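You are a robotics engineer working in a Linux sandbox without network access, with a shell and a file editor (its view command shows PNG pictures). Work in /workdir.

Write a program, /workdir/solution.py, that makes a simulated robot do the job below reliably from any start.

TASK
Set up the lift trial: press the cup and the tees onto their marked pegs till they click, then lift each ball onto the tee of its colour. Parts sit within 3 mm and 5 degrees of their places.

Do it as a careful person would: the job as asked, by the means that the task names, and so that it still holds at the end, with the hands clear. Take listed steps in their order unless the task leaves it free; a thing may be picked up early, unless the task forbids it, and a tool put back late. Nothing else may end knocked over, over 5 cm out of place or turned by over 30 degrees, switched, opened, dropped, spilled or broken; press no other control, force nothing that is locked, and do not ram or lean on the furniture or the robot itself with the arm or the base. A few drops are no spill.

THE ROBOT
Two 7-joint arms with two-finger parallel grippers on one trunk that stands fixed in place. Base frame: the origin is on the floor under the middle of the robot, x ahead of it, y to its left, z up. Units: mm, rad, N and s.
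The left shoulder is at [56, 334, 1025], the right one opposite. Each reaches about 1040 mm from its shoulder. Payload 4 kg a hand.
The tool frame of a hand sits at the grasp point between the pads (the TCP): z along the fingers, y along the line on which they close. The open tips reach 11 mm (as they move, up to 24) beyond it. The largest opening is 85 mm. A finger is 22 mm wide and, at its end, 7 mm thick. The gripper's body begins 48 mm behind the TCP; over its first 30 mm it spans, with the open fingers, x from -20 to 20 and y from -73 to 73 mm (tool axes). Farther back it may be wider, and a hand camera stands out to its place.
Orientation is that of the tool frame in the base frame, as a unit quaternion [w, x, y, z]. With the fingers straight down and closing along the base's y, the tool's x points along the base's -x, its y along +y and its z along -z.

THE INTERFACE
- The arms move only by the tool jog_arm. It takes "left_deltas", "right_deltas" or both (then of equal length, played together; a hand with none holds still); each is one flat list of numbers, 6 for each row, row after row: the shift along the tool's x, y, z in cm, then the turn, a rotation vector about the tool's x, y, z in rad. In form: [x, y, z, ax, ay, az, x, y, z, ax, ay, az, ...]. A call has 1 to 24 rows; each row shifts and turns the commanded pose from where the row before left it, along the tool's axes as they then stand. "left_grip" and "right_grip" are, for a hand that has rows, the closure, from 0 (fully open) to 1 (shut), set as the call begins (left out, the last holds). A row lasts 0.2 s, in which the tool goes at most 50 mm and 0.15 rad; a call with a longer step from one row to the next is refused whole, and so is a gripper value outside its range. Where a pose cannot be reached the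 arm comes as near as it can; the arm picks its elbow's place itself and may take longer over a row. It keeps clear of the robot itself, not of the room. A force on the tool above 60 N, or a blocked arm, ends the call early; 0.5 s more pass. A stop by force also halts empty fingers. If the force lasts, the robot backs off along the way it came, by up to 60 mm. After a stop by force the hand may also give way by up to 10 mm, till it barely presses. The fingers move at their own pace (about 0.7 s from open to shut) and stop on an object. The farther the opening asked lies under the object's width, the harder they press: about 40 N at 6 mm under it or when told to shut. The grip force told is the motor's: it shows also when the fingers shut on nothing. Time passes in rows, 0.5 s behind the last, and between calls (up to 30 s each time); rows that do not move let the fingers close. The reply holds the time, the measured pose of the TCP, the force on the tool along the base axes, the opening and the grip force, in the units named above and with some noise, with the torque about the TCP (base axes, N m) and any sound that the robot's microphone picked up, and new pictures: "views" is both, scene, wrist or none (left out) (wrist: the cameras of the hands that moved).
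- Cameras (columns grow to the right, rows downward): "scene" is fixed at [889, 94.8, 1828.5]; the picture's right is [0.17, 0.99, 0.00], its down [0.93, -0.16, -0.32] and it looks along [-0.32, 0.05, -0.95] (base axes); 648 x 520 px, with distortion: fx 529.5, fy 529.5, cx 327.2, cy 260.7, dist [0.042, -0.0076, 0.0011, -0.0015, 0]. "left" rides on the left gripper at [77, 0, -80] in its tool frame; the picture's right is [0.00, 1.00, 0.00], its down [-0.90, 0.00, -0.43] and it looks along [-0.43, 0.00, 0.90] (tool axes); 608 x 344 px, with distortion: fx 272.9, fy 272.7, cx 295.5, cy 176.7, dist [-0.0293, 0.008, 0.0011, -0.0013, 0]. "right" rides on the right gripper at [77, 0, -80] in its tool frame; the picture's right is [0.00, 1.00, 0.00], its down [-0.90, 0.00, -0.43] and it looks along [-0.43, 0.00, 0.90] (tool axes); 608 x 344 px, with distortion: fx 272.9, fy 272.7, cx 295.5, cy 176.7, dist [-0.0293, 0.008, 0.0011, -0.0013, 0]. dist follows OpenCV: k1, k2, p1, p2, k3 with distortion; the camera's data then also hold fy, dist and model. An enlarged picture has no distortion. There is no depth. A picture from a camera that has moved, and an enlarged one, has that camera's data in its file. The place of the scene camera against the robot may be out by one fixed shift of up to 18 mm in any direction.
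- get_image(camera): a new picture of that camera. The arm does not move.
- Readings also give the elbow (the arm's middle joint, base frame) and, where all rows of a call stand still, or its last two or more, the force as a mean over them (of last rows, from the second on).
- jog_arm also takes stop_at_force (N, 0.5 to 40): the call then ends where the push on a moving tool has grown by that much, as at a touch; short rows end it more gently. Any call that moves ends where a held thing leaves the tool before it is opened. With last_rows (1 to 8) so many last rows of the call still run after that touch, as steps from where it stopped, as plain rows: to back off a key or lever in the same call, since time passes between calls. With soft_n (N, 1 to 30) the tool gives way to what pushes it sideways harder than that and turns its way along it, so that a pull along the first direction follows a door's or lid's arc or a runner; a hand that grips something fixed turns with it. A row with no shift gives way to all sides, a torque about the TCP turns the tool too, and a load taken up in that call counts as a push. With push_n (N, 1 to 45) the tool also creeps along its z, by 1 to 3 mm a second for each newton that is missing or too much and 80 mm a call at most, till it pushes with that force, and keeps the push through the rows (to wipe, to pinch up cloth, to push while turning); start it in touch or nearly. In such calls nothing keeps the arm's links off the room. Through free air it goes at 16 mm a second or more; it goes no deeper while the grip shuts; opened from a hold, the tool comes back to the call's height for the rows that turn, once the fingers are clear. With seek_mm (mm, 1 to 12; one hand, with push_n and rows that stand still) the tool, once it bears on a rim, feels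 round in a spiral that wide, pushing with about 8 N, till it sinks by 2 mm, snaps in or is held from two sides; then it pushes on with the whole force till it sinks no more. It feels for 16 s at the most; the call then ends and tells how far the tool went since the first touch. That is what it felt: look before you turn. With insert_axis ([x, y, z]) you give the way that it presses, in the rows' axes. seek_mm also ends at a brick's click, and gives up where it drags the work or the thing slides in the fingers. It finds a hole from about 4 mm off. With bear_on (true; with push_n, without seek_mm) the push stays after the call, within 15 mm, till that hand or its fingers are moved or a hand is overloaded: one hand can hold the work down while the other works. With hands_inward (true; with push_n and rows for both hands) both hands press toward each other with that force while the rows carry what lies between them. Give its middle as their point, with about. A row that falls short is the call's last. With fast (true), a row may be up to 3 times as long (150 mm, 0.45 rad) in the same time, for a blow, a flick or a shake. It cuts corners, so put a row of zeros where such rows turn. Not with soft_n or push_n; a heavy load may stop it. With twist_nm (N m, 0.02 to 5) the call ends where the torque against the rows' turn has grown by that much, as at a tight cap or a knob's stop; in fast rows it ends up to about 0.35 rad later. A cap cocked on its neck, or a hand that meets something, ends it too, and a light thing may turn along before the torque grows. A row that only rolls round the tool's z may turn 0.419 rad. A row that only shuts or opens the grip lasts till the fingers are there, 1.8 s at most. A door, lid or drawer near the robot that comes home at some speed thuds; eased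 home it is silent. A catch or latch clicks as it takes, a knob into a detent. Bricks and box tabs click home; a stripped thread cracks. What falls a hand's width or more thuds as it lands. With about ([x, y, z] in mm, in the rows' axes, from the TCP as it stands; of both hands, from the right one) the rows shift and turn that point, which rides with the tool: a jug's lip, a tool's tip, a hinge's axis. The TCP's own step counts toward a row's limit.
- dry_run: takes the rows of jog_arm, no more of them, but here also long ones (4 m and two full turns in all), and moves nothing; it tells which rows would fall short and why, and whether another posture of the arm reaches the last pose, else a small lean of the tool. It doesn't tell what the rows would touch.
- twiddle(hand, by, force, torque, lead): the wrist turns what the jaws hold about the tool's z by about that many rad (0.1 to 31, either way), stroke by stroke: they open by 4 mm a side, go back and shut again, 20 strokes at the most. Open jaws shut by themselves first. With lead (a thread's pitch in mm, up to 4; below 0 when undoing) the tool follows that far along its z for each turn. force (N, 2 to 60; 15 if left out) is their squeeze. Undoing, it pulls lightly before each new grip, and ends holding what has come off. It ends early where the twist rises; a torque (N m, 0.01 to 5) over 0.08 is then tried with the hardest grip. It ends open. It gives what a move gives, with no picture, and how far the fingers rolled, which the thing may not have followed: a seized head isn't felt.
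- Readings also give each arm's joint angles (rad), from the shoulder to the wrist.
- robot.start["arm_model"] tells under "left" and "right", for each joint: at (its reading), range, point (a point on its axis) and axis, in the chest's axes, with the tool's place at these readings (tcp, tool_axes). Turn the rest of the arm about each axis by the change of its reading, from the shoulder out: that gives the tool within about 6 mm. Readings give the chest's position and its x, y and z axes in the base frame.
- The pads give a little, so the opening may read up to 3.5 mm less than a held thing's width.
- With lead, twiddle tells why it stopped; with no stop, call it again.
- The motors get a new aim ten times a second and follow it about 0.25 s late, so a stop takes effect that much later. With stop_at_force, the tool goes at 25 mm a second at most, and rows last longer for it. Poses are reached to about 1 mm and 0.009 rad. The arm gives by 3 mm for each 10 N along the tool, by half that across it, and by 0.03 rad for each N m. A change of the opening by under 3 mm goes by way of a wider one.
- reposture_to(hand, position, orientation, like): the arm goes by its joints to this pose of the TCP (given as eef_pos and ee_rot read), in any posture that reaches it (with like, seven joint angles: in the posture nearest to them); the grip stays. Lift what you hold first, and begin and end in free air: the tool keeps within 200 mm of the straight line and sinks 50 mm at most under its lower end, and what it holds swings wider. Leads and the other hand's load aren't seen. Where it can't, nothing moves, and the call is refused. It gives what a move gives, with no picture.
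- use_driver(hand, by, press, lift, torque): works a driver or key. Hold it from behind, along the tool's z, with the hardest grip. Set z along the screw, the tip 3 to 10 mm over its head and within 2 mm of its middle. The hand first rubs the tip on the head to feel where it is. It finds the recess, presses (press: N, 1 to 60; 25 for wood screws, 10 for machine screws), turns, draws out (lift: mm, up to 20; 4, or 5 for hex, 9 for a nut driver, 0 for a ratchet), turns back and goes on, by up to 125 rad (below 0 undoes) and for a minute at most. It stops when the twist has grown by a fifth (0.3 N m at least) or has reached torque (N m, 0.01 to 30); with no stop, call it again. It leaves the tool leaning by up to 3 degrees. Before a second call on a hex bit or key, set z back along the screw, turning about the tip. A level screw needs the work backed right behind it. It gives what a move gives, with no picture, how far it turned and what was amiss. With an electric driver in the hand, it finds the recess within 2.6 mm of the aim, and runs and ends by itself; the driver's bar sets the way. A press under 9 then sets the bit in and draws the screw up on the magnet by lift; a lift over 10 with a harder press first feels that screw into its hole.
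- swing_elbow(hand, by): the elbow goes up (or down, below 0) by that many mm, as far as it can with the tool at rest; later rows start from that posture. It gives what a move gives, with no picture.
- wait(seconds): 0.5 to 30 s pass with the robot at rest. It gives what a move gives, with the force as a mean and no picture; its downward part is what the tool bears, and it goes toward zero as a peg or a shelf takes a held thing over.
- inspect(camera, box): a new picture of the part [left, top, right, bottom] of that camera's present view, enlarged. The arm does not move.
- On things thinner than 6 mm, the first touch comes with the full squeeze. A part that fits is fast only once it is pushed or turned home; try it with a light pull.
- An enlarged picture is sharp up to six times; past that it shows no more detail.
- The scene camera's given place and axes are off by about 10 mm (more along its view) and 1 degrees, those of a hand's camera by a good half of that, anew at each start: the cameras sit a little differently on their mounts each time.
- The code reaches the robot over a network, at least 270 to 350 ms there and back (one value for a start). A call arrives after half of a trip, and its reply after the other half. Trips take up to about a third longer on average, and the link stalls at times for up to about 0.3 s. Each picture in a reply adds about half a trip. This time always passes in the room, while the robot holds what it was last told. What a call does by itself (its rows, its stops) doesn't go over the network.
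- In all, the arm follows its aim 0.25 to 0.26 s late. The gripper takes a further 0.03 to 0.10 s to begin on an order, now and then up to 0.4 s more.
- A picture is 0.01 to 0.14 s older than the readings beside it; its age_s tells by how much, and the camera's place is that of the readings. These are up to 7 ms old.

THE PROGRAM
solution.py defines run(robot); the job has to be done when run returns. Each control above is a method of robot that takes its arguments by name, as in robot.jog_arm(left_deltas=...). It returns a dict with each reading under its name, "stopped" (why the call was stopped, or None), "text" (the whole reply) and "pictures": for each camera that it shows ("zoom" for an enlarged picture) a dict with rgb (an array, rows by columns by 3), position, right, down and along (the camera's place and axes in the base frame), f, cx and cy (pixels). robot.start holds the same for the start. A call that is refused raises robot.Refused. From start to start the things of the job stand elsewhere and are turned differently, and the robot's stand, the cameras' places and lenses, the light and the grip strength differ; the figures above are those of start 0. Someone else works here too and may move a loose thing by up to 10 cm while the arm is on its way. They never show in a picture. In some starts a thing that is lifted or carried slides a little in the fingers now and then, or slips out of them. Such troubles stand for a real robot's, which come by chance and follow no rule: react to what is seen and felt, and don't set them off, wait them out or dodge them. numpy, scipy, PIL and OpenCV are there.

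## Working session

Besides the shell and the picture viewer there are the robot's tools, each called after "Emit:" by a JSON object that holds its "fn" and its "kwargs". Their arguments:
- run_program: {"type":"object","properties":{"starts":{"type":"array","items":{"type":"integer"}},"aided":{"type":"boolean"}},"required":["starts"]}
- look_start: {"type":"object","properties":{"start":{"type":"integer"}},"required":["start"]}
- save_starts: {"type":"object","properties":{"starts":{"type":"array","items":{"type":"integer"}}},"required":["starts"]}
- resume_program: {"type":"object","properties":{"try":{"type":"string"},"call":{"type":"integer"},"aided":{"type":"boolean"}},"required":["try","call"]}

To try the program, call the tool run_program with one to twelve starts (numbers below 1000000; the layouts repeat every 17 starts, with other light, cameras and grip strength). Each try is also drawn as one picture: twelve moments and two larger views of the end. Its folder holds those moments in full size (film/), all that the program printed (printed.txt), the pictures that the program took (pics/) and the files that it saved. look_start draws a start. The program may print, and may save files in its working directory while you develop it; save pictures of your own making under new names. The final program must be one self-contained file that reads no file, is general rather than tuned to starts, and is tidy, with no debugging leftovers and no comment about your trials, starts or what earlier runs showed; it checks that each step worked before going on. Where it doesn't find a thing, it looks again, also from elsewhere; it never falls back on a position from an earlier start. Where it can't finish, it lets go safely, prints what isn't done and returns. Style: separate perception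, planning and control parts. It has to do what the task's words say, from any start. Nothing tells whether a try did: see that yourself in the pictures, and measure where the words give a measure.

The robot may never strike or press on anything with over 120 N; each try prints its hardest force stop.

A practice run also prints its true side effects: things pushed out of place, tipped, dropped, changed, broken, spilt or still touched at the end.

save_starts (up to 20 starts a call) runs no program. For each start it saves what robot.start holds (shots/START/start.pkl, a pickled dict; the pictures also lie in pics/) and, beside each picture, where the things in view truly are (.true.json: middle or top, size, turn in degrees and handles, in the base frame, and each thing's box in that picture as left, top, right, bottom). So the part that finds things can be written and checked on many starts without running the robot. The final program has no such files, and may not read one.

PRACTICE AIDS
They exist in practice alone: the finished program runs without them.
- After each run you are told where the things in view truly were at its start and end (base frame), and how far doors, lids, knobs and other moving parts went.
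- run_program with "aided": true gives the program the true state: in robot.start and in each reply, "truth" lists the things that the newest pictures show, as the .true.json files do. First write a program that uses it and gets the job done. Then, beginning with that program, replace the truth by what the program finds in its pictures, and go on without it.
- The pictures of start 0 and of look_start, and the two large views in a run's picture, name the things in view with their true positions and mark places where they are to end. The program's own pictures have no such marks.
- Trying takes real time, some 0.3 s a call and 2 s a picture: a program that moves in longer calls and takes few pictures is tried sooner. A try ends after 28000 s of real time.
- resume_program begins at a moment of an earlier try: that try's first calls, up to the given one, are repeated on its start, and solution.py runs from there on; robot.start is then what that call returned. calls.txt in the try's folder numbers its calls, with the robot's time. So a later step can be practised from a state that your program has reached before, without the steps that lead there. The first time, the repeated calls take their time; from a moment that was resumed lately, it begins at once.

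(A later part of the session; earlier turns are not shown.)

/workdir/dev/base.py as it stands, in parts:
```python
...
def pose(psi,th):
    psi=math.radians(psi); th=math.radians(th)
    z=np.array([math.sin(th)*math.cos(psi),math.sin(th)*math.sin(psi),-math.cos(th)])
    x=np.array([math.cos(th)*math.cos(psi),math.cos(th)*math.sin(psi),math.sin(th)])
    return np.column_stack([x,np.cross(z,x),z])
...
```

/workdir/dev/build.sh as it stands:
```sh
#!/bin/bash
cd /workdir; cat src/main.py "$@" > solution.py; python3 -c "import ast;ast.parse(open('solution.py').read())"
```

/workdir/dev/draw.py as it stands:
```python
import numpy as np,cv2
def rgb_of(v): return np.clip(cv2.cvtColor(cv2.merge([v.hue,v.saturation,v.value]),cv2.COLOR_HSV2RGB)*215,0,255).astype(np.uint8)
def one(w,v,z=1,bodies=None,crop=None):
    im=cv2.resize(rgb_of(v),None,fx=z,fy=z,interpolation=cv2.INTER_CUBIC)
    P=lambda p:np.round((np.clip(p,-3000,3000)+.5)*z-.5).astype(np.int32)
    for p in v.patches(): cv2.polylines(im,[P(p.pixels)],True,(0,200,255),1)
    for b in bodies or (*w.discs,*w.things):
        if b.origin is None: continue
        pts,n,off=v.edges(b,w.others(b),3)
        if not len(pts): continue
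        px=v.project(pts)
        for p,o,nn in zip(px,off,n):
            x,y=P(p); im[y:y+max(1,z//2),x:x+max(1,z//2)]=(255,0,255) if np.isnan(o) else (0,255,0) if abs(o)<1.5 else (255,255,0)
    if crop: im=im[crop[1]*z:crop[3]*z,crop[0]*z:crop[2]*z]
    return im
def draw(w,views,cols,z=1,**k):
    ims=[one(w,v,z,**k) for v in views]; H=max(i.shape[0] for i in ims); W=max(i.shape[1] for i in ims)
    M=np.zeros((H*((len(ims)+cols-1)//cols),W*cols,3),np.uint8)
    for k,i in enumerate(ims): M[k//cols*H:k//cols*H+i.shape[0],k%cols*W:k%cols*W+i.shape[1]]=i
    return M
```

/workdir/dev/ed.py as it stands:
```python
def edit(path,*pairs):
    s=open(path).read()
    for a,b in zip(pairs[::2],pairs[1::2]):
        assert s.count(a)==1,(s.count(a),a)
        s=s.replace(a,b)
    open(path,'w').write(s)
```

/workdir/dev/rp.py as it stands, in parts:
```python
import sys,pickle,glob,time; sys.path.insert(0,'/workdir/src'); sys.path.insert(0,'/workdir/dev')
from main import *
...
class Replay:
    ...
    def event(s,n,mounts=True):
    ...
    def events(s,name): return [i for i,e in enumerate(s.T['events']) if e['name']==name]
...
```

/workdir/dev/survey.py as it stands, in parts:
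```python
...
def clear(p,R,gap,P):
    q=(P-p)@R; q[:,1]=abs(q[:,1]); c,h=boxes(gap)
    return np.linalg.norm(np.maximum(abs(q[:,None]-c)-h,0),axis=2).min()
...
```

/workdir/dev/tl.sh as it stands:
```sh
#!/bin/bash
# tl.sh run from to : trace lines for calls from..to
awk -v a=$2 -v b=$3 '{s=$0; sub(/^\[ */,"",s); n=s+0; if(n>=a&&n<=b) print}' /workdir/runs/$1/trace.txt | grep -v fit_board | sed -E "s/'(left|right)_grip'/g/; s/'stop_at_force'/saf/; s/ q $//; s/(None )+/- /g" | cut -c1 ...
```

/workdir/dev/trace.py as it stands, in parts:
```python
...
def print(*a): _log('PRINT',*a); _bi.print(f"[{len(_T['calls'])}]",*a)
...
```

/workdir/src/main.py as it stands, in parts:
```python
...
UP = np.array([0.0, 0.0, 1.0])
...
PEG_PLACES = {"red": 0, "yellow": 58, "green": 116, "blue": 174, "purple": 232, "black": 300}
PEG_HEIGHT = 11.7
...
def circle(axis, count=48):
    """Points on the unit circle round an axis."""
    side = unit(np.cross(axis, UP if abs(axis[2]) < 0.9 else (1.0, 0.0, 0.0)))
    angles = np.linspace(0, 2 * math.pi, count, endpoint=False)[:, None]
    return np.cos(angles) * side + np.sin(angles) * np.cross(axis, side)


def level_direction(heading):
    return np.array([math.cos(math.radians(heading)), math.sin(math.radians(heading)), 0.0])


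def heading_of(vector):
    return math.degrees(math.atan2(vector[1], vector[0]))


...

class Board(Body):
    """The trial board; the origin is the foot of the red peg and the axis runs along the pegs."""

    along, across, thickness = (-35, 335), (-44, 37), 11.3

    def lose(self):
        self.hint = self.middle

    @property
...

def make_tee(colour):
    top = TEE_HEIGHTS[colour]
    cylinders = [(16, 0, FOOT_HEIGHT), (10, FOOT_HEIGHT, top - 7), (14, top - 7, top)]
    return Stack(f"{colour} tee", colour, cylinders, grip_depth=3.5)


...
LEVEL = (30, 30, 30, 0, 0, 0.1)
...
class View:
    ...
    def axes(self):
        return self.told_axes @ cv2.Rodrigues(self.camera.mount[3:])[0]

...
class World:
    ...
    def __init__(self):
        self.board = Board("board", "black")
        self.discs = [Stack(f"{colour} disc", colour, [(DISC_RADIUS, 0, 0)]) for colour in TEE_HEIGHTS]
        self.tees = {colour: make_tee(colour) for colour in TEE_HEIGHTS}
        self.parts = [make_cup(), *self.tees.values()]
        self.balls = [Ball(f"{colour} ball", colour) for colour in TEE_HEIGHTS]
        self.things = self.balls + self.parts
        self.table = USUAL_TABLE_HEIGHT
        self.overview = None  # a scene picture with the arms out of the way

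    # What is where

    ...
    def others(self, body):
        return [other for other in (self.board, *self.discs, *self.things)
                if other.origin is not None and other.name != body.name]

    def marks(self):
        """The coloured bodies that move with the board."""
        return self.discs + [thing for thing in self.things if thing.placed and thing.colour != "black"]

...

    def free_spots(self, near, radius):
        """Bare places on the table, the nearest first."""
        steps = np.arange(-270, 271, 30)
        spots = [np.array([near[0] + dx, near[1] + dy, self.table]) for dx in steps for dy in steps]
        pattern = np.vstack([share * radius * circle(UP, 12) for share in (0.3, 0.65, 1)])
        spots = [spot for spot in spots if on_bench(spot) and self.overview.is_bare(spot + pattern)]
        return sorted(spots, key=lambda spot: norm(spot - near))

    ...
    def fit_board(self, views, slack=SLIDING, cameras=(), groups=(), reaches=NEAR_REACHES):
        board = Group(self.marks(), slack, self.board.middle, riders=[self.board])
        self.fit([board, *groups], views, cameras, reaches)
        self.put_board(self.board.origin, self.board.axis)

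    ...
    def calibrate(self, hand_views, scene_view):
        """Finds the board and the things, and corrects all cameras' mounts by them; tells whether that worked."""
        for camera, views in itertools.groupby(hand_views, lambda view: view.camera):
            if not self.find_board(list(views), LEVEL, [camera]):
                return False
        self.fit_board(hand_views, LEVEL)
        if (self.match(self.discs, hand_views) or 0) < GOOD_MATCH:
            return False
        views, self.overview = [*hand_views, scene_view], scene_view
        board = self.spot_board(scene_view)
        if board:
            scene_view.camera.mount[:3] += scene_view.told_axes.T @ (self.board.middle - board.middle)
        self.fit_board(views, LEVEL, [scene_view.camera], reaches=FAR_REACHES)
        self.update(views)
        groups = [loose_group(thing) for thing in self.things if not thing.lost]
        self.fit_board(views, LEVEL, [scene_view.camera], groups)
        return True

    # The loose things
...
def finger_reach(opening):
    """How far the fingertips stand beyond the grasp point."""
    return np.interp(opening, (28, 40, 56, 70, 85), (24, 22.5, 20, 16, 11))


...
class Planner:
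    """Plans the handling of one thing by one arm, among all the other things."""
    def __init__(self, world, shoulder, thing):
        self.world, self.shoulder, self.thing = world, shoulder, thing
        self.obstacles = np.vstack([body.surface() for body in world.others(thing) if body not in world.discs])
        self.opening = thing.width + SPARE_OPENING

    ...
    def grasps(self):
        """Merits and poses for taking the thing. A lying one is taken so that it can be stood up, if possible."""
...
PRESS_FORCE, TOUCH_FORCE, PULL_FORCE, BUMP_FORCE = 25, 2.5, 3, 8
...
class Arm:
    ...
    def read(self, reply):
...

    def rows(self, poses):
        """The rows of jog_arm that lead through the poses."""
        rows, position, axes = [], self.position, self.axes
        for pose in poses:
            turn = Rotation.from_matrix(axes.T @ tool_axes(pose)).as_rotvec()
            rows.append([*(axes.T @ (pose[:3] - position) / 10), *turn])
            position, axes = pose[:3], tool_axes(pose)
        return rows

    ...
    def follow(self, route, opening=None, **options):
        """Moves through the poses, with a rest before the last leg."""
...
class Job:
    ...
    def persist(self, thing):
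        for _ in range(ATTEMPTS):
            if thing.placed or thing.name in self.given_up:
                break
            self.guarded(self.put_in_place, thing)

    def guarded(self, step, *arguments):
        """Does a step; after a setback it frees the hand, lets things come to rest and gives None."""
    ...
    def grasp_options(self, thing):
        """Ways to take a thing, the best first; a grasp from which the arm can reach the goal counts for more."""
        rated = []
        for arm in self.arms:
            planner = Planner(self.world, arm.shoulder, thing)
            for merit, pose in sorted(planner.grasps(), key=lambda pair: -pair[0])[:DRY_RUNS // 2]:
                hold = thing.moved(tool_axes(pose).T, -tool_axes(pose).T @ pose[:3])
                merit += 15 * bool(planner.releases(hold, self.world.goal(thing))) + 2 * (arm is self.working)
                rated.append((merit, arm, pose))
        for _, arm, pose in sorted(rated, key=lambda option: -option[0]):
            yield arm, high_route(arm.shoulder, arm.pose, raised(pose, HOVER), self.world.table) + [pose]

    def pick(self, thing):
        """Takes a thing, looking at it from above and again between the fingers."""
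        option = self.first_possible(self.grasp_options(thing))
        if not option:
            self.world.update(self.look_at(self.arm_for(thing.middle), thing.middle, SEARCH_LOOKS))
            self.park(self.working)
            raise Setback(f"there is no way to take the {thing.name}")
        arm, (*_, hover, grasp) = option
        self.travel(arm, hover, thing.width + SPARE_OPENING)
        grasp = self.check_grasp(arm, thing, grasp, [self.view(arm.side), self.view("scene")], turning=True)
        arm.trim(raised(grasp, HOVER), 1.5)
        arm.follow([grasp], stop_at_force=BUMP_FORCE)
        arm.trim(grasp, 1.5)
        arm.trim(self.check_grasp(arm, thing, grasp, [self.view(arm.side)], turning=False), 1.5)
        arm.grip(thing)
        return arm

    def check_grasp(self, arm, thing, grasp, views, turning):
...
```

```bash
cd /workdir && dev/tl.sh 014_start100 212 262 170 | grep -v "update\|reposture"; cat > /tmp/a.py <<'E'
import json,glob,numpy as np
n=0
for f in sorted(glob.glob('shots/*/pics/*scene*.true.json')):
    d=json.load(open(f))['things']
    r=[t for t in d if 'rest' in t['name']]
    B=np.array([t['centre'] for t in d if t['name']=='practice ball'])
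    if not r or len(B)<5: continue
    r=r[0]; a=np.radians(r['yaw']); Rm=np.array([[np.cos(a),np.sin(a)],[-np.sin(a),np.cos(a)]])
    print(r,((B[:,:2]-r['centre'][:2])@Rm.T).round(0).tolist()); n+=1
    if n>2: break
E
dev/py /tmp/a.py
```

```text
[212 t=391.9] jog left 13 {g: 0.0} [498.5, 433.2, 1024.5] gap 85.0 F [-0.1, -0.3, -0.5] q [0.0, -0.3, 0.6, 0.6]
[214 t=396.3] jog right 10 {g: 0.52} [704.0, -245.1, 892.3] gap 41.1 F [0.7, -1.1, 1.2] q [-0.1, 0.1, 0.4, -0.1]
[216 t=396.3] ev52 refine True 0.0s blue tee:[0.3, 1.2, 0.4] match 1.00 moved [-0.2, 0.0, 0.6]
[217 t=398.8] jog right 2 {} [705.2, -243.6, 891.8] gap 41.1 F [0.0, 0.8, 0.0]
[218 t=401.6] jog right 2 {saf: 8} [705.1, -244.0, 840.8] gap 41.1 F [0.2, -0.5, -1.1]
[219 t=401.6] ev54 refine True 0.0s blue tee:[0.2, 1.3, 0.3] match 1.00 moved [-0.1, 0.1, -0.2]
[220 t=404.6] jog right 1 {g: 1.0} [705.3, -244.0, 841.2] gap 27.5 F [-0.2, -0.1, 0.3]
[222 t=409.8] jog right 19 {} [691.3, -60.6, 881.8] gap 27.5 F [-0.4, -0.9, 0.3] q [-0.1, 0.2, 0.4, -0.2]
[224 t=409.8] ev55 refine_held True 0.1s blue tee:[0.0, 0.6, -0.1] match 0.98 moved [0.4, -0.6, 0.2] axis [0.001, 0.002, 1.0]
[225 t=412.9] jog right 3 {} [731.9, -40.9, 881.2] gap 27.5 F [0.5, 0.5, -0.2]
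[226 t=414.2] jog right 1 {saf: 8} [731.3, -42.4, 866.8] gap 27.5 F [-0.3, -0.1, 0.4]
[227 t=415.4] jog right 2 {} [731.1, -40.8, 867.6] gap 27.5 F [-0.6, -0.1, -0.3]
[228 t=418.9] jog right 4 {'push_n': 25, 'seek_mm': 4} [731.7, -41.3, 852.0] gap 27.5 F [-0.2, 0.2, 0.3] q  the right tool went since the first touch: [0.2, -0.7, -0.9] h
[229 t=420.2] jog right 1 {g: 0.52} [732.9, -41.2, 851.6] gap 41.2 F [-0.6, 0.3, 0.1]
[230 t=421.4] jog right 2 {} [732.2, -42.3, 902.6] gap 41.2 F [0.4, 0.0, 0.3]
[230 t=421.4] ===== purple tee
[232 t=423.8] jog right 2 {} [732.0, -41.2, 957.1] gap 41.2 F [0.5, 0.1, -1.0]
[233 t=427.2] jog right 9 {g: 0.52} [762.0, -318.2, 918.5] gap 41.2 F [-0.8, -0.9, -1.2] q [-0.1, 0.1, 0.5, -0.1]
[235 t=427.2] ev59 refine True 0.1s purple tee:[0.1, 0.6, -0.2] match 1.00 moved [-0.4, 0.4, -0.1]
[236 t=430.6] jog right 2 {} [760.7, -318.7, 916.4] gap 41.2 F [-0.6, 0.7, -0.3]
[237 t=433.4] jog right 2 {saf: 8} [761.1, -317.4, 865.8] gap 41.2 F [0.1, -0.2, -0.2]
[238 t=434.6] jog right 2 {} [761.4, -318.3, 867.4] gap 41.2 F [-0.2, 0.1, 0.7]
[239 t=434.6] ev61 refine True 0.1s purple tee:[-0.1, 0.3, -0.2] match 1.00 moved [-0.2, -0.2, -0.0]
[240 t=436.6] jog right 1 {g: 1.0} [761.3, -318.2, 867.3] gap 27.7 F [0.2, -0.5, 0.2]
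[241 t=436.6] DROP purple tee 12 19
[242 t=440.9] jog right 12 {} [717.2, -191.0, 968.3] gap 0.0 F [0.3, -0.8, -0.1] q [-0.1, 0.1, 0.6, -0.1] stopped in row 12 (right hand): the held thing left the tool; th
[242 t=440.9] PRINT Setback: the purple tee slipped out of the fingers.
[243 t=443.3] ===== purple tee
[244 t=445.9] jog right 9 {g: 0.0} [498.8, -430.6, 1027.2] gap 85.5 F [0.3, -0.1, 0.3] q [-0.2, -0.3, 0.6, 0.5]
[248 t=450.8] jog right 7 {g: 0.0} [635.1, -252.2, 959.3] gap 85.5 F [0.1, -0.4, 0.5] q [0.3, 0.1, 0.7, -0.6]
[251 t=454.2] jog right 8 {g: 0.0} [587.0, -313.3, 958.7] gap 85.5 F [-0.6, 0.3, -0.4] q [-1.0, 0.0, 0.3, 0.7]
[255 t=459.2] jog right 6 {g: 0.0} [499.6, -430.6, 1025.1] gap 85.5 F [-0.5, 0.4, 0.0] q [-0.8, -0.1, 0.6, 0.4]
[257 t=468.2] jog left 24 {g: 0.52} [584.0, -261.9, 959.1] gap 41.2 F [0.2, -0.7, -0.1] q [-0.3, 1.0, 1.3, 1.8]
[258 t=470.1] jog left 5 {g: 0.52} [590.6, -271.3, 815.2] gap 41.2 F [0.5, -0.2, 2.9]
[260 t=470.1] ev65 refine True 0.1s purple tee:[1.3, -0.1, -0.2] axis [-0.99, -0.1, -0.02] true tilt 91 match 0.94 moved [1.3, -1.8, -0.2]
[261 t=473.6] jog left 2 {} [590.2, -272.4, 804.2] gap 41.2 F [0.3, 0.5, 0.2]
[262 t=474.8] jog left 2 {} [590.4, -272.5, 807.7] gap 41.2 F [0.0, -0.4, -0.1]
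{'name': 'ball rest', 'centre': [654.0, 297.0, 738.0], 'size': [170.0, 108.0, 17.0], 'yaw': -78.0, 'tilt': 0, 'foot_top_z': [730.0, 747.0], 'box': [375, 162, 477, 263]} [[-0.0, 29.0], [31.0, -29.0], [-60.0, 29.0], [-30.0, -29.0], [60.0, 29.0]]
{'name': 'ball rest', 'centre': [686.0, 336.0, 738.0], 'size': [170.0, 108.0, 17.0], 'yaw': -121.0, 'tilt': 0, 'foot_top_z': [730.0, 747.0], 'box': [412, 203, 516, 276]} [[-0.0, 29.0], [30.0, -30.0], [-60.0, 29.0], [-31.0, -29.0], [60.0, 28.0]]
{'name': 'ball rest', 'centre': [657.0, 343.0, 738.0], 'size': [170.0, 108.0, 17.0], 'yaw': -121.0, 'tilt': 0, 'foot_top_z': [730.0, 747.0], 'box': [191, 358, 288, 453]} [[-0.0, 29.0], [30.0, -29.0], [-59.0, 29.0], [-29.0, -29.0], [61.0, 29.0]]
```

```bash
cd /workdir && cat > /tmp/e.py <<'E'
import sys; sys.path.insert(0,'/workdir/dev')
from ed import edit
s=open('/workdir/src/main.py').read()
a=s.index('class Board(Body):'); b=s.index('def make_tee(colour):')
new='''class Plate(Body):
    """A flat block on the table; the origin lies on its top and the axis runs along it."""

    def __init__(self, name, colour, along, across, thickness):
        super().__init__(name, colour)
        self.along, self.across, self.thickness = along, across, thickness

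    def point(self, along, across=0.0, up=0.0):
        return self.origin + along * self.axis + across * np.cross(UP, self.axis) + up * UP

    @property
    def middle(self):
        return self.point(np.mean(self.along))

    def lies_under(self, point):
        along, across = np.array([self.axis, np.cross(UP, self.axis)]) @ (point - self.origin)
        return self.along[0] < along < self.along[1] and self.across[0] < across < self.across[1]

    def solids(self, _eye):
        corners = itertools.product(self.along, self.across, (-self.thickness, 0))
        return [np.array([self.point(*corner) for corner in corners])]

    def surface(self):
        along, across = np.meshgrid(*(np.linspace(low, high, (high - low) // 8) for low, high in (self.along, self.across)))
        return self.point(along.reshape(-1, 1), across.reshape(-1, 1))


class Board(Plate):
    """The trial board; the origin is the foot of the red peg."""

    def __init__(self):
        super().__init__("board", "black", (-35, 335), (-44, 37), 11.3)

    def lose(self):
        self.hint = self.middle

    @property
    def lost(self):
        return self.origin is None or self.hint is not None

    def peg(self, colour):
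        return self.point(PEG_PLACES[colour])

    def surface(self):
        pegs = [self.peg(colour) + PEG_HEIGHT * UP + 6 * circle(UP, 8) for colour in PEG_PLACES]
        return np.vstack([super().surface(), *pegs])


'''
open('/workdir/src/main.py','w').write(s[:a]+new+s[b:])
edit('/workdir/src/main.py',
'''        along, across = np.meshgrid(*(np.linspace(low, high, (high - low) // 8) for low, high in (self.along, self.across)))
        return self.point(along.reshape(-1, 1), across.reshape(-1, 1))
''','''        steps = [np.linspace(low, high, (high - low) // 8) for low, high in (self.along, self.across)]
        return self.point(*(grid.reshape(-1, 1) for grid in np.meshgrid(*steps)))
''',
'''        self.board = Board("board", "black")
''','''        self.board = Board()
        self.rest = Plate("ball rest", "wood", (-85, 85), (-54, 54), 14)
''',
'''        self.overview = None  # a scene picture with the arms out of the way
''','''        self.overview = None  # a scene picture with the arms out of the way
        self.snags = []  # where fingertips have met something unforeseen
''',
'''    def marks(self):
''','''    def obstacles(self, thing):
        """Points on all that a hand has to keep clear of while it handles a thing."""
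        bodies = [body for body in self.others(thing) if body not in self.discs]
        if not self.rest.lost and not self.rest.lies_under(thing.middle):
            bodies.append(self.rest)
        return np.vstack([body.surface() for body in bodies] + self.snags)

    def marks(self):
''',
'''    def free_spots(self, near, radius):
''','''    def put_rest(self):
        """Places the ball rest under the balls, if they lie in their two rows."""
        spots = np.array([ball.origin[:2] for ball in self.balls if not ball.lost], np.float32).reshape(-1, 2)
        if len(spots) == len(self.balls):
            middle, sides, turn = cv2.minAreaRect(spots)
            if max(sides) < self.rest.along[1] - self.rest.along[0]:
                self.rest.origin = np.array([*middle, self.table + self.rest.thickness])
                self.rest.axis = level_direction(turn + 90 * (sides[0] < sides[1]))

    def free_spots(self, near, radius):
''',
'''        self.fit_board(views, LEVEL, [scene_view.camera], groups)
''','''        self.fit_board(views, LEVEL, [scene_view.camera], groups)
        self.put_rest()
''',
'''        self.obstacles = np.vstack([body.surface() for body in world.others(thing) if body not in world.discs])
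''','''        self.obstacles = world.obstacles(thing)
''',
'''    def rows(self, poses):
''','''    def fingertips(self):
        tips = [(0, side * (self.gap / 2 + 3), finger_reach(self.gap)) for side in (1, -1)]
        return self.position + np.array(tips) @ self.axes.T

    def rows(self, poses):
''',
'''        arm.follow([grasp], stop_at_force=BUMP_FORCE)
''','''        try:
            arm.follow([grasp], stop_at_force=BUMP_FORCE)
        except Setback:
            self.world.snags.append(arm.fingertips())
            raise
''',
'''            self.guarded(self.put_in_place, thing)
''','''            self.guarded(self.put_in_place, thing)
        self.world.snags.clear()
''',
'''        """Ways to take a thing, the best first; a grasp from which the arm can reach the goal counts for more."""
''','''        """Ways to take a thing, the best first. A grasp from which the arm can reach the goal counts for more,
        one far over on the other arm's side for less."""
''',
'''                rated.append((merit, arm, pose))
''','''                merit -= 0.05 * max(-np.sign(arm.shoulder[1]) * pose[1] - 120, 0)
                rated.append((merit, arm, pose))
''')
E
dev/py /tmp/e.py && cat > /tmp/a.py <<'E'
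from rp import *
for run in ('015_start121','015_start122','015_start120'):
    R=Replay(run); w,args,kw=R.event(R.events('refine')[0]); w.put_rest(); print(w.rest.origin,heading_of(w.rest.axis),w.board.surface().shape)
R=Replay('015_start121'); w0,_,_=R.event(R.events('refine')[0]); w0.put_rest()
w,args,kw=R.event(55); w.rest=w0.rest
P=Planner(w,np.array([56,334,1025.]),w.balls[0]); print(w.balls[0].origin)
for m,p in sorted(P.grasps(),key=lambda x:-x[0])[:5]: print(round(m,1),p)
E
dev/py /tmp/a.py; dev/build.sh dev/trace.py
```

```text
[623.59 318.86 744.59] 88.51416778564453 (508, 3)
[652.8  335.46 744.22] 114.38111877441406 (508, 3)
[653.9  297.63 743.92] 102.09852504730225 (508, 3)
[696.2  333.99 751.45]
-0.0 [694.33 334.32 758.53 -10.    15.  ]
```

Emit:
{"fn": "run_program", "kwargs": {"starts": [124,125,126,127,128,129,130,131,132,133,134,135], "aided": true}}

```text
start 124: the program ran to its end; ended at 454 s after 259 calls; force stops 0; side effects: none; picture: runs/016_start124/film.png
truly, at the start (base frame, mm): trial board middle [740.0, 15.0, 741.0], turned -91.0 degrees; practice ball middle [754.0, 362.0, 764.0], turned -155.0 degrees; practice ball middle [714.0, 311.0, 764.0], turned -155.0 degrees; practice ball middle [729.0, 417.0, 764.0], turned -155.0 degrees; practice ball middle [689.0, 365.0, 764.0], turned -155.0 degrees; practice ball middle [779.0, 308.0, 764.0], turned -155.0 degrees; red tee middle [616.0, -13.0, 748.0], turned -82.0 degrees; yellow tee middle [660.0, 62.0, 760.0], turned -73.0 degrees; green tee middle [653.0, -145.0, 773.0], turned -115.0 degrees; blue tee middle [713.0, -266.0, 785.0], turned -106.0 degrees; purple tee middle [704.0, -343.0, 798.0], turned -104.0 degrees; catch cup middle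 [644.0, -245.0, 763.0], turned -104.0 degrees; ball rest middle [728.0, 350.0, 738.0], turned -65.0 degrees
truly, at the end (base frame, mm): trial board middle [740.0, 15.0, 741.0], turned -91.0 degrees; practice ball middle [748.0, 165.0, 793.0], turned -162.0 degrees; practice ball middle [746.0, 107.0, 818.0], turned -153.0 degrees; practice ball middle [745.0, 49.0, 843.0], turned 134.0 degrees; practice ball middle [744.0, -9.0, 868.0], turned 154.0 degrees; practice ball middle [742.0, -67.0, 893.0], turned 166.0 degrees; red tee middle [748.0, 165.0, 759.0], turned -77.0 degrees; yellow tee middle [746.0, 107.0, 771.0], turned -73.0 degrees; green tee middle [745.0, 49.0, 784.0], turned -104.0 degrees; blue tee middle [744.0, -9.0, 796.0], turned -57.0 degrees; purple tee middle [742.0, -67.0, 809.0], turned -82.0 degrees; catch cup middle [741.0, -135.0, 774.0], turned -96.0 degrees; ball rest middle [728.0, 348.0, 738.0], turned -66.0 degrees
truly, parts that move: space bar slides from 0 (shut) to 1 (open) mm: -0 at the start, -0 to -0 on the way, -0 at the end; laptop power button slides from 0 (shut) to 1 (open) mm: -0 at the start, -0 to -0 on the way, -0 at the end
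[259] The lift trial is set up.

start 125: the program ran to its end; ended at 496 s after 284 calls; force stops 0; side effects: none; picture: runs/016_start125/film.png
truly, at the start (base frame, mm): trial board middle [745.0, 0.0, 741.0], turned -90.0 degrees; practice ball middle [744.0, 318.0, 764.0], turned -158.0 degrees; practice ball middle [701.0, 269.0, 764.0], turned -158.0 degrees; practice ball middle [721.0, 374.0, 764.0], turned -158.0 degrees; practice ball middle [679.0, 325.0, 764.0], turned -158.0 degrees; practice ball middle [766.0, 263.0, 764.0], turned -158.0 degrees; red tee middle [624.0, 65.0, 748.0], turned -125.0 degrees; yellow tee middle [661.0, 135.0, 760.0], turned -56.0 degrees; green tee middle [642.0, -129.0, 773.0], turned -86.0 degrees; blue tee middle [732.0, -230.0, 785.0], turned -88.0 degrees; purple tee middle [712.0, -314.0, 798.0], turned -83.0 degrees; catch cup middle [635.0, -217.0, 763.0], turned -95.0 degrees; ball rest middle [717.0, 308.0, 738.0], turned -68.0 degrees; usb stick middle [886.0, 275.0, 734.0], turned -110.0 degrees; table tennis ball middle [885.0, 420.0, 754.0], turned 179.0 degrees; table tennis ball middle [870.0, 485.0, 754.0], turned -15.0 degrees
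truly, at the end (base frame, mm): trial board middle [745.0, 0.0, 741.0], turned -90.0 degrees; practice ball middle [749.0, 150.0, 793.0], turned -160.0 degrees; practice ball middle [749.0, 92.0, 818.0], turned -159.0 degrees; practice ball middle [749.0, 34.0, 843.0], turned 134.0 degrees; practice ball middle [749.0, -24.0, 868.0], turned 156.0 degrees; practice ball middle [749.0, -82.0, 893.0], turned 166.0 degrees; red tee middle [749.0, 150.0, 759.0], turned -125.0 degrees; yellow tee middle [749.0, 92.0, 771.0], turned -62.0 degrees; green tee middle [749.0, 34.0, 784.0], turned -77.0 degrees; blue tee middle [749.0, -24.0, 796.0], turned -53.0 degrees; purple tee middle [749.0, -82.0, 809.0], turned -65.0 degrees; catch cup middle [749.0, -150.0, 774.0], turned -142.0 degrees; ball rest middle [717.0, 307.0, 738.0], turned -68.0 degrees
truly, parts that move: space bar slides from 0 (shut) to 1 (open) mm: -0 at the start, -0 to -0 on the way, -0 at the end
[284] The lift trial is set up.

start 126: the program ran to its end; ended at 467 s after 280 calls; force stops 0; side effects: none; picture: runs/016_start126/film.png
truly, at the start (base frame, mm): trial board middle [736.0, -13.0, 741.0], turned -94.0 degrees; practice ball middle [689.0, 309.0, 764.0], turned -176.0 degrees; practice ball middle [633.0, 274.0, 764.0], turned -176.0 degrees; practice ball middle [684.0, 368.0, 764.0], turned -176.0 degrees; practice ball middle [629.0, 334.0, 764.0], turned -176.0 degrees; practice ball middle [694.0, 249.0, 764.0], turned -176.0 degrees; red tee middle [645.0, -46.0, 748.0], turned -89.0 degrees; yellow tee middle [594.0, 25.0, 760.0], turned -96.0 degrees; green tee middle [627.0, -97.0, 773.0], turned -89.0 degrees; blue tee middle [672.0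, -235.0, 785.0], turned -82.0 degrees; purple tee middle [659.0, -322.0, 798.0], turned -84.0 degrees; catch cup middle [598.0, -188.0, 763.0], turned -118.0 degrees; ball rest middle [660.0, 306.0, 738.0], turned -86.0 degrees
truly, at the end (base frame, mm): trial board middle [736.0, -13.0, 741.0], turned -94.0 degrees; practice ball middle [750.0, 137.0, 793.0], turned -169.0 degrees; practice ball middle [746.0, 79.0, 818.0], turned -159.0 degrees; practice ball middle [742.0, 21.0, 843.0], turned 117.0 degrees; practice ball middle [738.0, -37.0, 868.0], turned 135.0 degrees; practice ball middle [734.0, -95.0, 893.0], turned 146.0 degrees; red tee middle [750.0, 137.0, 759.0], turned 9.0 degrees; yellow tee middle [746.0, 79.0, 771.0], turned -98.0 degrees; green tee middle [742.0, 21.0, 784.0], turned -84.0 degrees; blue tee middle [738.0, -37.0, 796.0], turned -48.0 degrees; purple tee middle [734.0, -95.0, 809.0], turned -65.0 degrees; catch cup middle [730.0, -162.0, 774.0], turned -179.0 degrees; ball rest middle [660.0, 307.0, 738.0], turned -86.0 degrees
truly, parts that move: space bar slides from 0 (shut) to 1 (open) mm: -0 at the start, -0 to -0 on the way, -0 at the end
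[280] The lift trial is set up.

start 127: the program ran to its end; ended at 486 s after 272 calls; force stops 0; side effects: none; picture: runs/016_start127/film.png
truly, at the start (base frame, mm): trial board middle [735.0, 14.0, 741.0], turned -92.0 degrees; practice ball middle [683.0, 305.0, 764.0], turned 148.0 degrees; practice ball middle [618.0, 310.0, 764.0], turned 148.0 degrees; practice ball middle [715.0, 355.0, 764.0], turned 148.0 degrees; practice ball middle [650.0, 361.0, 764.0], turned 148.0 degrees; practice ball middle [651.0, 254.0, 764.0], turned 148.0 degrees; red tee middle [646.0, 35.0, 748.0], turned -77.0 degrees; yellow tee middle [607.0, 96.0, 760.0], turned -115.0 degrees; green tee middle [640.0, -108.0, 773.0], turned -105.0 degrees; blue tee middle [715.0, -224.0, 785.0], turned -76.0 degrees; purple tee middle [741.0, -319.0, 798.0], turned -117.0 degrees; catch cup middle [613.0, -176.0, 763.0], turned -86.0 degrees; ball rest middle [659.0, 320.0, 738.0], turned -122.0 degrees
truly, at the end (base frame, mm): trial board middle [735.0, 14.0, 741.0], turned -92.0 degrees; practice ball middle [745.0, 164.0, 793.0], turned 76.0 degrees; practice ball middle [743.0, 106.0, 818.0], turned -168.0 degrees; practice ball middle [740.0, 48.0, 843.0], turned 93.0 degrees; practice ball middle [738.0, -10.0, 868.0], turned 98.0 degrees; practice ball middle [735.0, -68.0, 893.0], turned 114.0 degrees; red tee middle [745.0, 164.0, 759.0], turned -93.0 degrees; yellow tee middle [743.0, 106.0, 771.0], turned -121.0 degrees; green tee middle [740.0, 48.0, 784.0], turned -98.0 degrees; blue tee middle [738.0, -10.0, 796.0], turned -60.0 degrees; purple tee middle [735.0, -68.0, 809.0], turned -97.0 degrees; catch cup middle [733.0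, -136.0, 774.0], turned -125.0 degrees; ball rest middle [658.0, 320.0, 738.0], turned -122.0 degrees
truly, parts that move: space bar slides from 0 (shut) to 1 (open) mm: -0 at the start, -0 to -0 on the way, -0 at the end; laptop power button slides from 0 (shut) to 1 (open) mm: -0 at the start, -0 to -0 on the way, -0 at the end
[272] The lift trial is set up.

start 128: the program ran to its end; ended at 502 s after 285 calls; force stops 0; side effects: none; picture: runs/016_start128/film.png
truly, at the start (base frame, mm): trial board middle [740.0, -6.0, 741.0], turned -90.0 degrees; practice ball middle [712.0, 298.0, 764.0], turned -165.0 degrees; practice ball middle [664.0, 254.0, 764.0], turned -165.0 degrees; practice ball middle [697.0, 356.0, 764.0], turned -165.0 degrees; practice ball middle [649.0, 312.0, 764.0], turned -165.0 degrees; practice ball middle [728.0, 240.0, 764.0], turned -165.0 degrees; red tee middle [646.0, 8.0, 748.0], turned -84.0 degrees; yellow tee middle [649.0, 87.0, 760.0], turned -111.0 degrees; green tee middle [643.0, -90.0, 773.0], turned -84.0 degrees; blue tee middle [750.0, -255.0, 785.0], turned -100.0 degrees; purple tee middle [629.0, -187.0, 798.0], turned -108.0 degrees; catch cup middle [622.0, -262.0, 763.0], turned -67.0 degrees; ball rest middle [684.0, 290.0, 738.0], turned -75.0 degrees
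truly, at the end (base frame, mm): trial board middle [740.0, -6.0, 741.0], turned -90.0 degrees; practice ball middle [743.0, 144.0, 793.0], turned -167.0 degrees; practice ball middle [743.0, 86.0, 818.0], turned -158.0 degrees; practice ball middle [744.0, 28.0, 843.0], turned 129.0 degrees; practice ball middle [744.0, -30.0, 868.0], turned 149.0 degrees; practice ball middle [744.0, -88.0, 893.0], turned 160.0 degrees; red tee middle [743.0, 144.0, 759.0], turned -49.0 degrees; yellow tee middle [743.0, 86.0, 771.0], turned -115.0 degrees; green tee middle [744.0, 28.0, 784.0], turned -59.0 degrees; blue tee middle [744.0, -30.0, 796.0], turned -83.0 degrees; purple tee middle [744.0, -88.0, 809.0], turned -103.0 degrees; catch cup middle [745.0, -156.0, 774.0], turned -100.0 degrees; ball rest middle [685.0, 290.0, 738.0], turned -75.0 degrees
truly, parts that move: space bar slides from 0 (shut) to 1 (open) mm: -0 at the start, -0 to -0 on the way, -0 at the end
[285] The lift trial is set up.

start 129: the program ran to its end; ended at 513 s after 282 calls; force stops 0; side effects: none; picture: runs/016_start129/film.png
truly, at the start (base frame, mm): trial board middle [731.0, 8.0, 741.0], turned -91.0 degrees; practice ball middle [711.0, 321.0, 764.0], turned 149.0 degrees; practice ball middle [646.0, 325.0, 764.0], turned 149.0 degrees; practice ball middle [742.0, 372.0, 764.0], turned 149.0 degrees; practice ball middle [677.0, 377.0, 764.0], turned 149.0 degrees; practice ball middle [679.0, 270.0, 764.0], turned 149.0 degrees; red tee middle [622.0, 23.0, 748.0], turned -94.0 degrees; yellow tee middle [645.0, 87.0, 760.0], turned -68.0 degrees; green tee middle [590.0, -58.0, 773.0], turned -99.0 degrees; blue tee middle [632.0, -170.0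, 785.0], turned -111.0 degrees; purple tee middle [745.0, -305.0, 798.0], turned -76.0 degrees; catch cup middle [632.0, -253.0, 763.0], turned -82.0 degrees; ball rest middle [686.0, 336.0, 738.0], turned -121.0 degrees; usb stick middle [886.0, 275.0, 734.0], turned -110.0 degrees; table tennis ball middle [885.0, 420.0, 754.0], turned 179.0 degrees; table tennis ball middle [870.0, 485.0, 754.0], turned -15.0 degrees
truly, at the end (base frame, mm): trial board middle [731.0, 8.0, 741.0], turned -91.0 degrees; practice ball middle [737.0, 158.0, 793.0], turned 74.0 degrees; practice ball middle [736.0, 100.0, 818.0], turned 10.0 degrees; practice ball middle [735.0, 42.0, 843.0], turned 101.0 degrees; practice ball middle [734.0, -16.0, 868.0], turned 93.0 degrees; practice ball middle [734.0, -74.0, 893.0], turned 113.0 degrees; red tee middle [737.0, 158.0, 759.0], turned -86.0 degrees; yellow tee middle [736.0, 100.0, 771.0], turned -64.0 degrees; green tee middle [735.0, 42.0, 784.0], turned -86.0 degrees; blue tee middle [734.0, -16.0, 796.0], turned -101.0 degrees; purple tee middle [734.0, -74.0, 809.0], turned -57.0 degrees; catch cup middle [733.0, -142.0, 774.0], turned -115.0 degrees; ball rest middle [687.0, 335.0, 738.0], turned -122.0 degrees
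truly, parts that move: space bar slides from 0 (shut) to 1 (open) mm: -0 at the start, -0 to -0 on the way, -0 at the end; laptop power button slides from 0 (shut) to 1 (open) mm: -0 at the start, -0 to -0 on the way, -0 at the end
[59] Setback: the red tee has moved.
[66] Setback: the red tee has moved.
[282] The lift trial is set up.

start 130: the program ran to its end; ended at 489 s after 276 calls; force stops 0; side effects: none; picture: runs/016_start130/film.png
truly, at the start (base frame, mm): trial board middle [731.0, 0.0, 741.0], turned -91.0 degrees; practice ball middle [697.0, 326.0, 764.0], turned 145.0 degrees; practice ball middle [632.0, 334.0, 764.0], turned 145.0 degrees; practice ball middle [731.0, 375.0, 764.0], turned 145.0 degrees; practice ball middle [666.0, 384.0, 764.0], turned 145.0 degrees; practice ball middle [663.0, 277.0, 764.0], turned 145.0 degrees; red tee middle [628.0, 65.0, 748.0], turned -116.0 degrees; yellow tee middle [643.0, 146.0, 760.0], turned -67.0 degrees; green tee middle [654.0, -86.0, 773.0], turned -96.0 degrees; blue tee middle [753.0, -277.0, 785.0], turned -88.0 degrees; purple tee middle [686.0, -344.0, 798.0], turned -94.0 degrees; catch cup middle [622.0, -233.0, 763.0], turned -89.0 degrees
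truly, at the end (base frame, mm): trial board middle [731.0, 0.0, 741.0], turned -91.0 degrees; practice ball middle [738.0, 150.0, 793.0], turned 71.0 degrees; practice ball middle [737.0, 92.0, 818.0], turned 5.0 degrees; practice ball middle [736.0, 34.0, 843.0], turned 97.0 degrees; practice ball middle [734.0, -24.0, 868.0], turned 88.0 degrees; practice ball middle [733.0, -82.0, 893.0], turned 107.0 degrees; red tee middle [738.0, 150.0, 759.0], turned -116.0 degrees; yellow tee middle [737.0, 92.0, 771.0], turned -74.0 degrees; green tee middle [736.0, 34.0, 784.0], turned -89.0 degrees; blue tee middle [734.0, -24.0, 796.0], turned -68.0 degrees; purple tee middle [733.0, -82.0, 809.0], turned -72.0 degrees; catch cup middle [731.0, -150.0, 774.0], turned -83.0 degrees; ball rest middle [673.0, 343.0, 738.0], turned -125.0 degrees
truly, parts that move: space bar slides from 0 (shut) to 1 (open) mm: -0 at the start, -0 to -0 on the way, -0 at the end
[276] The lift trial is set up.

start 131: the program ran to its end; ended at 626 s after 352 calls; force stops 0; side effects: none; picture: runs/016_start131/film.png
truly, at the start (base frame, mm): trial board middle [733.0, 14.0, 741.0], turned -88.0 degrees; practice ball middle [688.0, 307.0, 764.0], turned 172.0 degrees; practice ball middle [627.0, 285.0, 764.0], turned 172.0 degrees; practice ball middle [697.0, 366.0, 764.0], turned 172.0 degrees; practice ball middle [635.0, 345.0, 764.0], turned 172.0 degrees; practice ball middle [680.0, 248.0, 764.0], turned 172.0 degrees; red tee middle [642.0, 41.0, 748.0], turned -89.0 degrees; yellow tee middle [625.0, 123.0, 760.0], turned -101.0 degrees; green tee middle [635.0, -111.0, 773.0], turned -111.0 degrees; blue tee middle [754.0, -259.0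, 785.0], turned -102.0 degrees; purple tee middle [660.0, -341.0, 798.0], turned -72.0 degrees; catch cup middle [618.0, -227.0, 763.0], turned -68.0 degrees; ball rest middle [660.0, 311.0, 738.0], turned -98.0 degrees
truly, at the end (base frame, mm): trial board middle [733.0, 14.0, 741.0], turned -88.0 degrees; practice ball middle [731.0, 165.0, 793.0], turned 70.0 degrees; practice ball middle [734.0, 107.0, 818.0], turned -142.0 degrees; practice ball middle [736.0, 49.0, 843.0], turned 128.0 degrees; practice ball middle [738.0, -9.0, 868.0], turned 125.0 degrees; practice ball middle [741.0, -67.0, 893.0], turned 140.0 degrees; red tee middle [731.0, 165.0, 759.0], turned -86.0 degrees; yellow tee middle [734.0, 107.0, 771.0], turned -105.0 degrees; green tee middle [736.0, 49.0, 784.0], turned -53.0 degrees; blue tee middle [738.0, -9.0, 796.0], turned -82.0 degrees; purple tee middle [741.0, -67.0, 809.0], turned -50.0 degrees; catch cup middle [744.0, -135.0, 774.0], turned 120.0 degrees; ball rest middle [659.0, 312.0, 738.0], turned -98.0 degrees
truly, parts that move: space bar slides from 0 (shut) to 1 (open) mm: -0 at the start, -0 to -0 on the way, -0 at the end; laptop power button slides from 0 (shut) to 1 (open) mm: -0 at the start, -0 to -0 on the way, -0 at the end
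[48] Setback: the cup slipped out of the fingers.
[49] Setback: the right hand was stopped: stopped in row 1 (right hand): the held thing left the tool; the commanded pose is now the measured one.
[69] Setback: there is no way to take the cup.
[78] Setback: there is no way to take the cup.
[87] Setback: there is no way to take the cup.
[96] Setback: there is no way to take the cup.
[105] Setback: there is no way to take the cup.
[352] The lift trial is set up.

start 132: the program ran to its end; ended at 482 s after 282 calls; force stops 0; side effects: none; picture: runs/016_start132/film.png
truly, at the start (base frame, mm): trial board middle [741.0, -2.0, 741.0], turned -88.0 degrees; practice ball middle [743.0, 305.0, 764.0], turned 177.0 degrees; practice ball middle [683.0, 278.0, 764.0], turned 177.0 degrees; practice ball middle [746.0, 364.0, 764.0], turned 177.0 degrees; practice ball middle [686.0, 338.0, 764.0], turned 177.0 degrees; practice ball middle [740.0, 245.0, 764.0], turned 177.0 degrees; red tee middle [631.0, -16.0, 748.0], turned -84.0 degrees; yellow tee middle [602.0, 60.0, 760.0], turned -103.0 degrees; green tee middle [637.0, -82.0, 773.0], turned -78.0 degrees; blue tee middle [739.0, -249.0, 785.0], turned -93.0 degrees; purple tee middle [652.0, -275.0, 798.0], turned -91.0 degrees; catch cup middle [630.0, -157.0, 763.0], turned -73.0 degrees; ball rest middle [714.0, 306.0, 738.0], turned -93.0 degrees; usb stick middle [886.0, 275.0, 734.0], turned -110.0 degrees
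truly, at the end (base frame, mm): trial board middle [741.0, -2.0, 741.0], turned -88.0 degrees; practice ball middle [739.0, 148.0, 793.0], turned -166.0 degrees; practice ball middle [741.0, 90.0, 818.0], turned -147.0 degrees; practice ball middle [744.0, 32.0, 843.0], turned 130.0 degrees; practice ball middle [746.0, -25.0, 868.0], turned 131.0 degrees; practice ball middle [749.0, -83.0, 893.0], turned 144.0 degrees; red tee middle [739.0, 148.0, 759.0], turned -18.0 degrees; yellow tee middle [741.0, 90.0, 771.0], turned -105.0 degrees; green tee middle [744.0, 32.0, 784.0], turned -73.0 degrees; blue tee middle [746.0, -25.0, 796.0], turned -76.0 degrees; purple tee middle [749.0, -83.0, 809.0], turned -77.0 degrees; catch cup middle [752.0, -151.0, 774.0], turned -95.0 degrees; ball rest middle [715.0, 307.0, 738.0], turned -93.0 degrees
truly, parts that move: space bar slides from 0 (shut) to 1 (open) mm: -0 at the start, -0 to -0 on the way, -0 at the end; laptop power button slides from 0 (shut) to 1 (open) mm: -0 at the start, -0 to -0 on the way, -0 at the end
[76] Setback: the yellow tee has moved.
[282] The lift trial is set up.

start 133: the program ran to its end; ended at 515 s after 278 calls; force stops 0; side effects: none; picture: runs/016_start133/film.png
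truly, at the start (base frame, mm): trial board middle [741.0, -1.0, 741.0], turned -92.0 degrees; practice ball middle [734.0, 334.0, 764.0], turned -158.0 degrees; practice ball middle [691.0, 285.0, 764.0], turned -158.0 degrees; practice ball middle [712.0, 390.0, 764.0], turned -158.0 degrees; practice ball middle [669.0, 341.0, 764.0], turned -158.0 degrees; practice ball middle [756.0, 279.0, 764.0], turned -158.0 degrees; red tee middle [650.0, 35.0, 748.0], turned -89.0 degrees; yellow tee middle [581.0, 51.0, 760.0], turned -55.0 degrees; green tee middle [614.0, -56.0, 773.0], turned -124.0 degrees; blue tee middle [619.0, -143.0, 785.0], turned -78.0 degrees; purple tee middle [608.0, -313.0, 798.0], turned -106.0 degrees; catch cup middle [605.0, -233.0, 763.0], turned -91.0 degrees; ball rest middle [707.0, 324.0, 738.0], turned -68.0 degrees; usb stick middle [886.0, 275.0, 734.0], turned -110.0 degrees; table tennis ball middle [885.0, 420.0, 754.0], turned 179.0 degrees; table tennis ball middle [870.0, 485.0, 754.0], turned -15.0 degrees
truly, at the end (base frame, mm): trial board middle [741.0, -1.0, 741.0], turned -92.0 degrees; practice ball middle [749.0, 149.0, 793.0], turned -164.0 degrees; practice ball middle [747.0, 91.0, 818.0], turned -153.0 degrees; practice ball middle [746.0, 33.0, 843.0], turned 133.0 degrees; practice ball middle [744.0, -25.0, 868.0], turned 155.0 degrees; practice ball middle [742.0, -83.0, 893.0], turned 165.0 degrees; red tee middle [749.0, 149.0, 759.0], turned -84.0 degrees; yellow tee middle [747.0, 91.0, 771.0], turned -46.0 degrees; green tee middle [746.0, 33.0, 784.0], turned -112.0 degrees; blue tee middle [744.0, -25.0, 796.0], turned -66.0 degrees; purple tee middle [742.0, -83.0, 809.0], turned -89.0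 degrees; catch cup middle [740.0, -151.0, 774.0], turned -26.0 degrees; ball rest middle [707.0, 324.0, 738.0], turned -68.0 degrees
truly, parts that move: space bar slides from 0 (shut) to 1 (open) mm: -0 at the start, -0 to -0 on the way, -0 at the end; laptop power button slides from 0 (shut) to 1 (open) mm: -0 at the start, -0 to -0 on the way, -0 at the end
[63] Setback: the red tee has moved.
[278] The lift trial is set up.

start 134: the program ran to its end; ended at 503 s after 294 calls; force stops 0; side effects: none; picture: runs/016_start134/film.png
truly, at the start (base frame, mm): trial board middle [730.0, -17.0, 741.0], turned -89.0 degrees; practice ball middle [768.0, 280.0, 764.0], turned -176.0 degrees; practice ball middle [712.0, 246.0, 764.0], turned -176.0 degrees; practice ball middle [765.0, 340.0, 764.0], turned -176.0 degrees; practice ball middle [709.0, 306.0, 764.0], turned -176.0 degrees; practice ball middle [772.0, 220.0, 764.0], turned -176.0 degrees; red tee middle [625.0, -53.0, 748.0], turned -70.0 degrees; yellow tee middle [616.0, 107.0, 760.0], turned -71.0 degrees; green tee middle [581.0, 19.0, 773.0], turned -88.0 degrees; blue tee middle [708.0, -245.0, 785.0], turned -65.0 degrees; purple tee middle [764.0, -320.0, 798.0], turned -95.0 degrees; catch cup middle [631.0, -268.0, 763.0], turned -115.0 degrees
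truly, at the end (base frame, mm): trial board middle [730.0, -17.0, 741.0], turned -89.0 degrees; practice ball middle [732.0, 133.0, 793.0], turned -170.0 degrees; practice ball middle [732.0, 75.0, 818.0], turned -150.0 degrees; practice ball middle [733.0, 17.0, 843.0], turned 127.0 degrees; practice ball middle [734.0, -41.0, 868.0], turned 138.0 degrees; practice ball middle [735.0, -99.0, 893.0], turned 170.0 degrees; red tee middle [732.0, 133.0, 759.0], turned -81.0 degrees; yellow tee middle [732.0, 75.0, 771.0], turned -78.0 degrees; green tee middle [733.0, 17.0, 784.0], turned -95.0 degrees; blue tee middle [734.0, -41.0, 796.0], turned -50.0 degrees; purple tee middle [735.0, -99.0, 809.0], turned -77.0 degrees; catch cup middle [736.0, -167.0, 774.0], turned -158.0 degrees; ball rest middle [740.0, 277.0, 738.0], turned -86.0 degrees
truly, parts that move: space bar slides from 0 (shut) to 1 (open) mm: -0 at the start, -0 to -0 on the way, -0 at the end; laptop power button slides from 0 (shut) to 1 (open) mm: -0 at the start, -0 to -0 on the way, -0 at the end
[294] The lift trial is set up.

start 135: the program ran to its end; ended at 514 s after 277 calls; force stops 0; side effects: none; picture: runs/016_start135/film.png
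truly, at the start (base frame, mm): trial board middle [745.0, 0.0, 741.0], turned -90.0 degrees; practice ball middle [682.0, 328.0, 764.0], turned 149.0 degrees; practice ball middle [617.0, 332.0, 764.0], turned 149.0 degrees; practice ball middle [712.0, 379.0, 764.0], turned 149.0 degrees; practice ball middle [647.0, 383.0, 764.0], turned 149.0 degrees; practice ball middle [651.0, 276.0, 764.0], turned 149.0 degrees; red tee middle [656.0, 35.0, 748.0], turned -92.0 degrees; yellow tee middle [588.0, 65.0, 760.0], turned -100.0 degrees; green tee middle [571.0, 4.0, 773.0], turned -80.0 degrees; blue tee middle [708.0, -256.0, 785.0], turned -70.0 degrees; purple tee middle [666.0, -329.0, 798.0], turned -58.0 degrees; catch cup middle [596.0, -196.0, 763.0], turned -68.0 degrees; ball rest middle [657.0, 343.0, 738.0], turned -121.0 degrees
truly, at the end (base frame, mm): trial board middle [745.0, 0.0, 741.0], turned -90.0 degrees; practice ball middle [749.0, 150.0, 793.0], turned 73.0 degrees; practice ball middle [749.0, 92.0, 818.0], turned 0.0 degrees; practice ball middle [749.0, 34.0, 843.0], turned 102.0 degrees; practice ball middle [749.0, -24.0, 868.0], turned 97.0 degrees; practice ball middle [749.0, -82.0, 893.0], turned 113.0 degrees; red tee middle [749.0, 150.0, 759.0], turned 177.0 degrees; yellow tee middle [749.0, 92.0, 771.0], turned -25.0 degrees; green tee middle [749.0, 34.0, 784.0], turned -85.0 degrees; blue tee middle [749.0, -24.0, 796.0], turned -73.0 degrees; purple tee middle [749.0, -82.0, 809.0], turned -38.0 degrees; catch cup middle [749.0, -150.0, 774.0], turned -67.0 degrees; ball rest middle [657.0, 342.0, 738.0], turned -121.0 degrees
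truly, parts that move: space bar slides from 0 (shut) to 1 (open) mm: -0 at the start, -0 to -0 on the way, -0 at the end
[58] Setback: the red tee is not seen where it was.
[277] The lift trial is set up.
```

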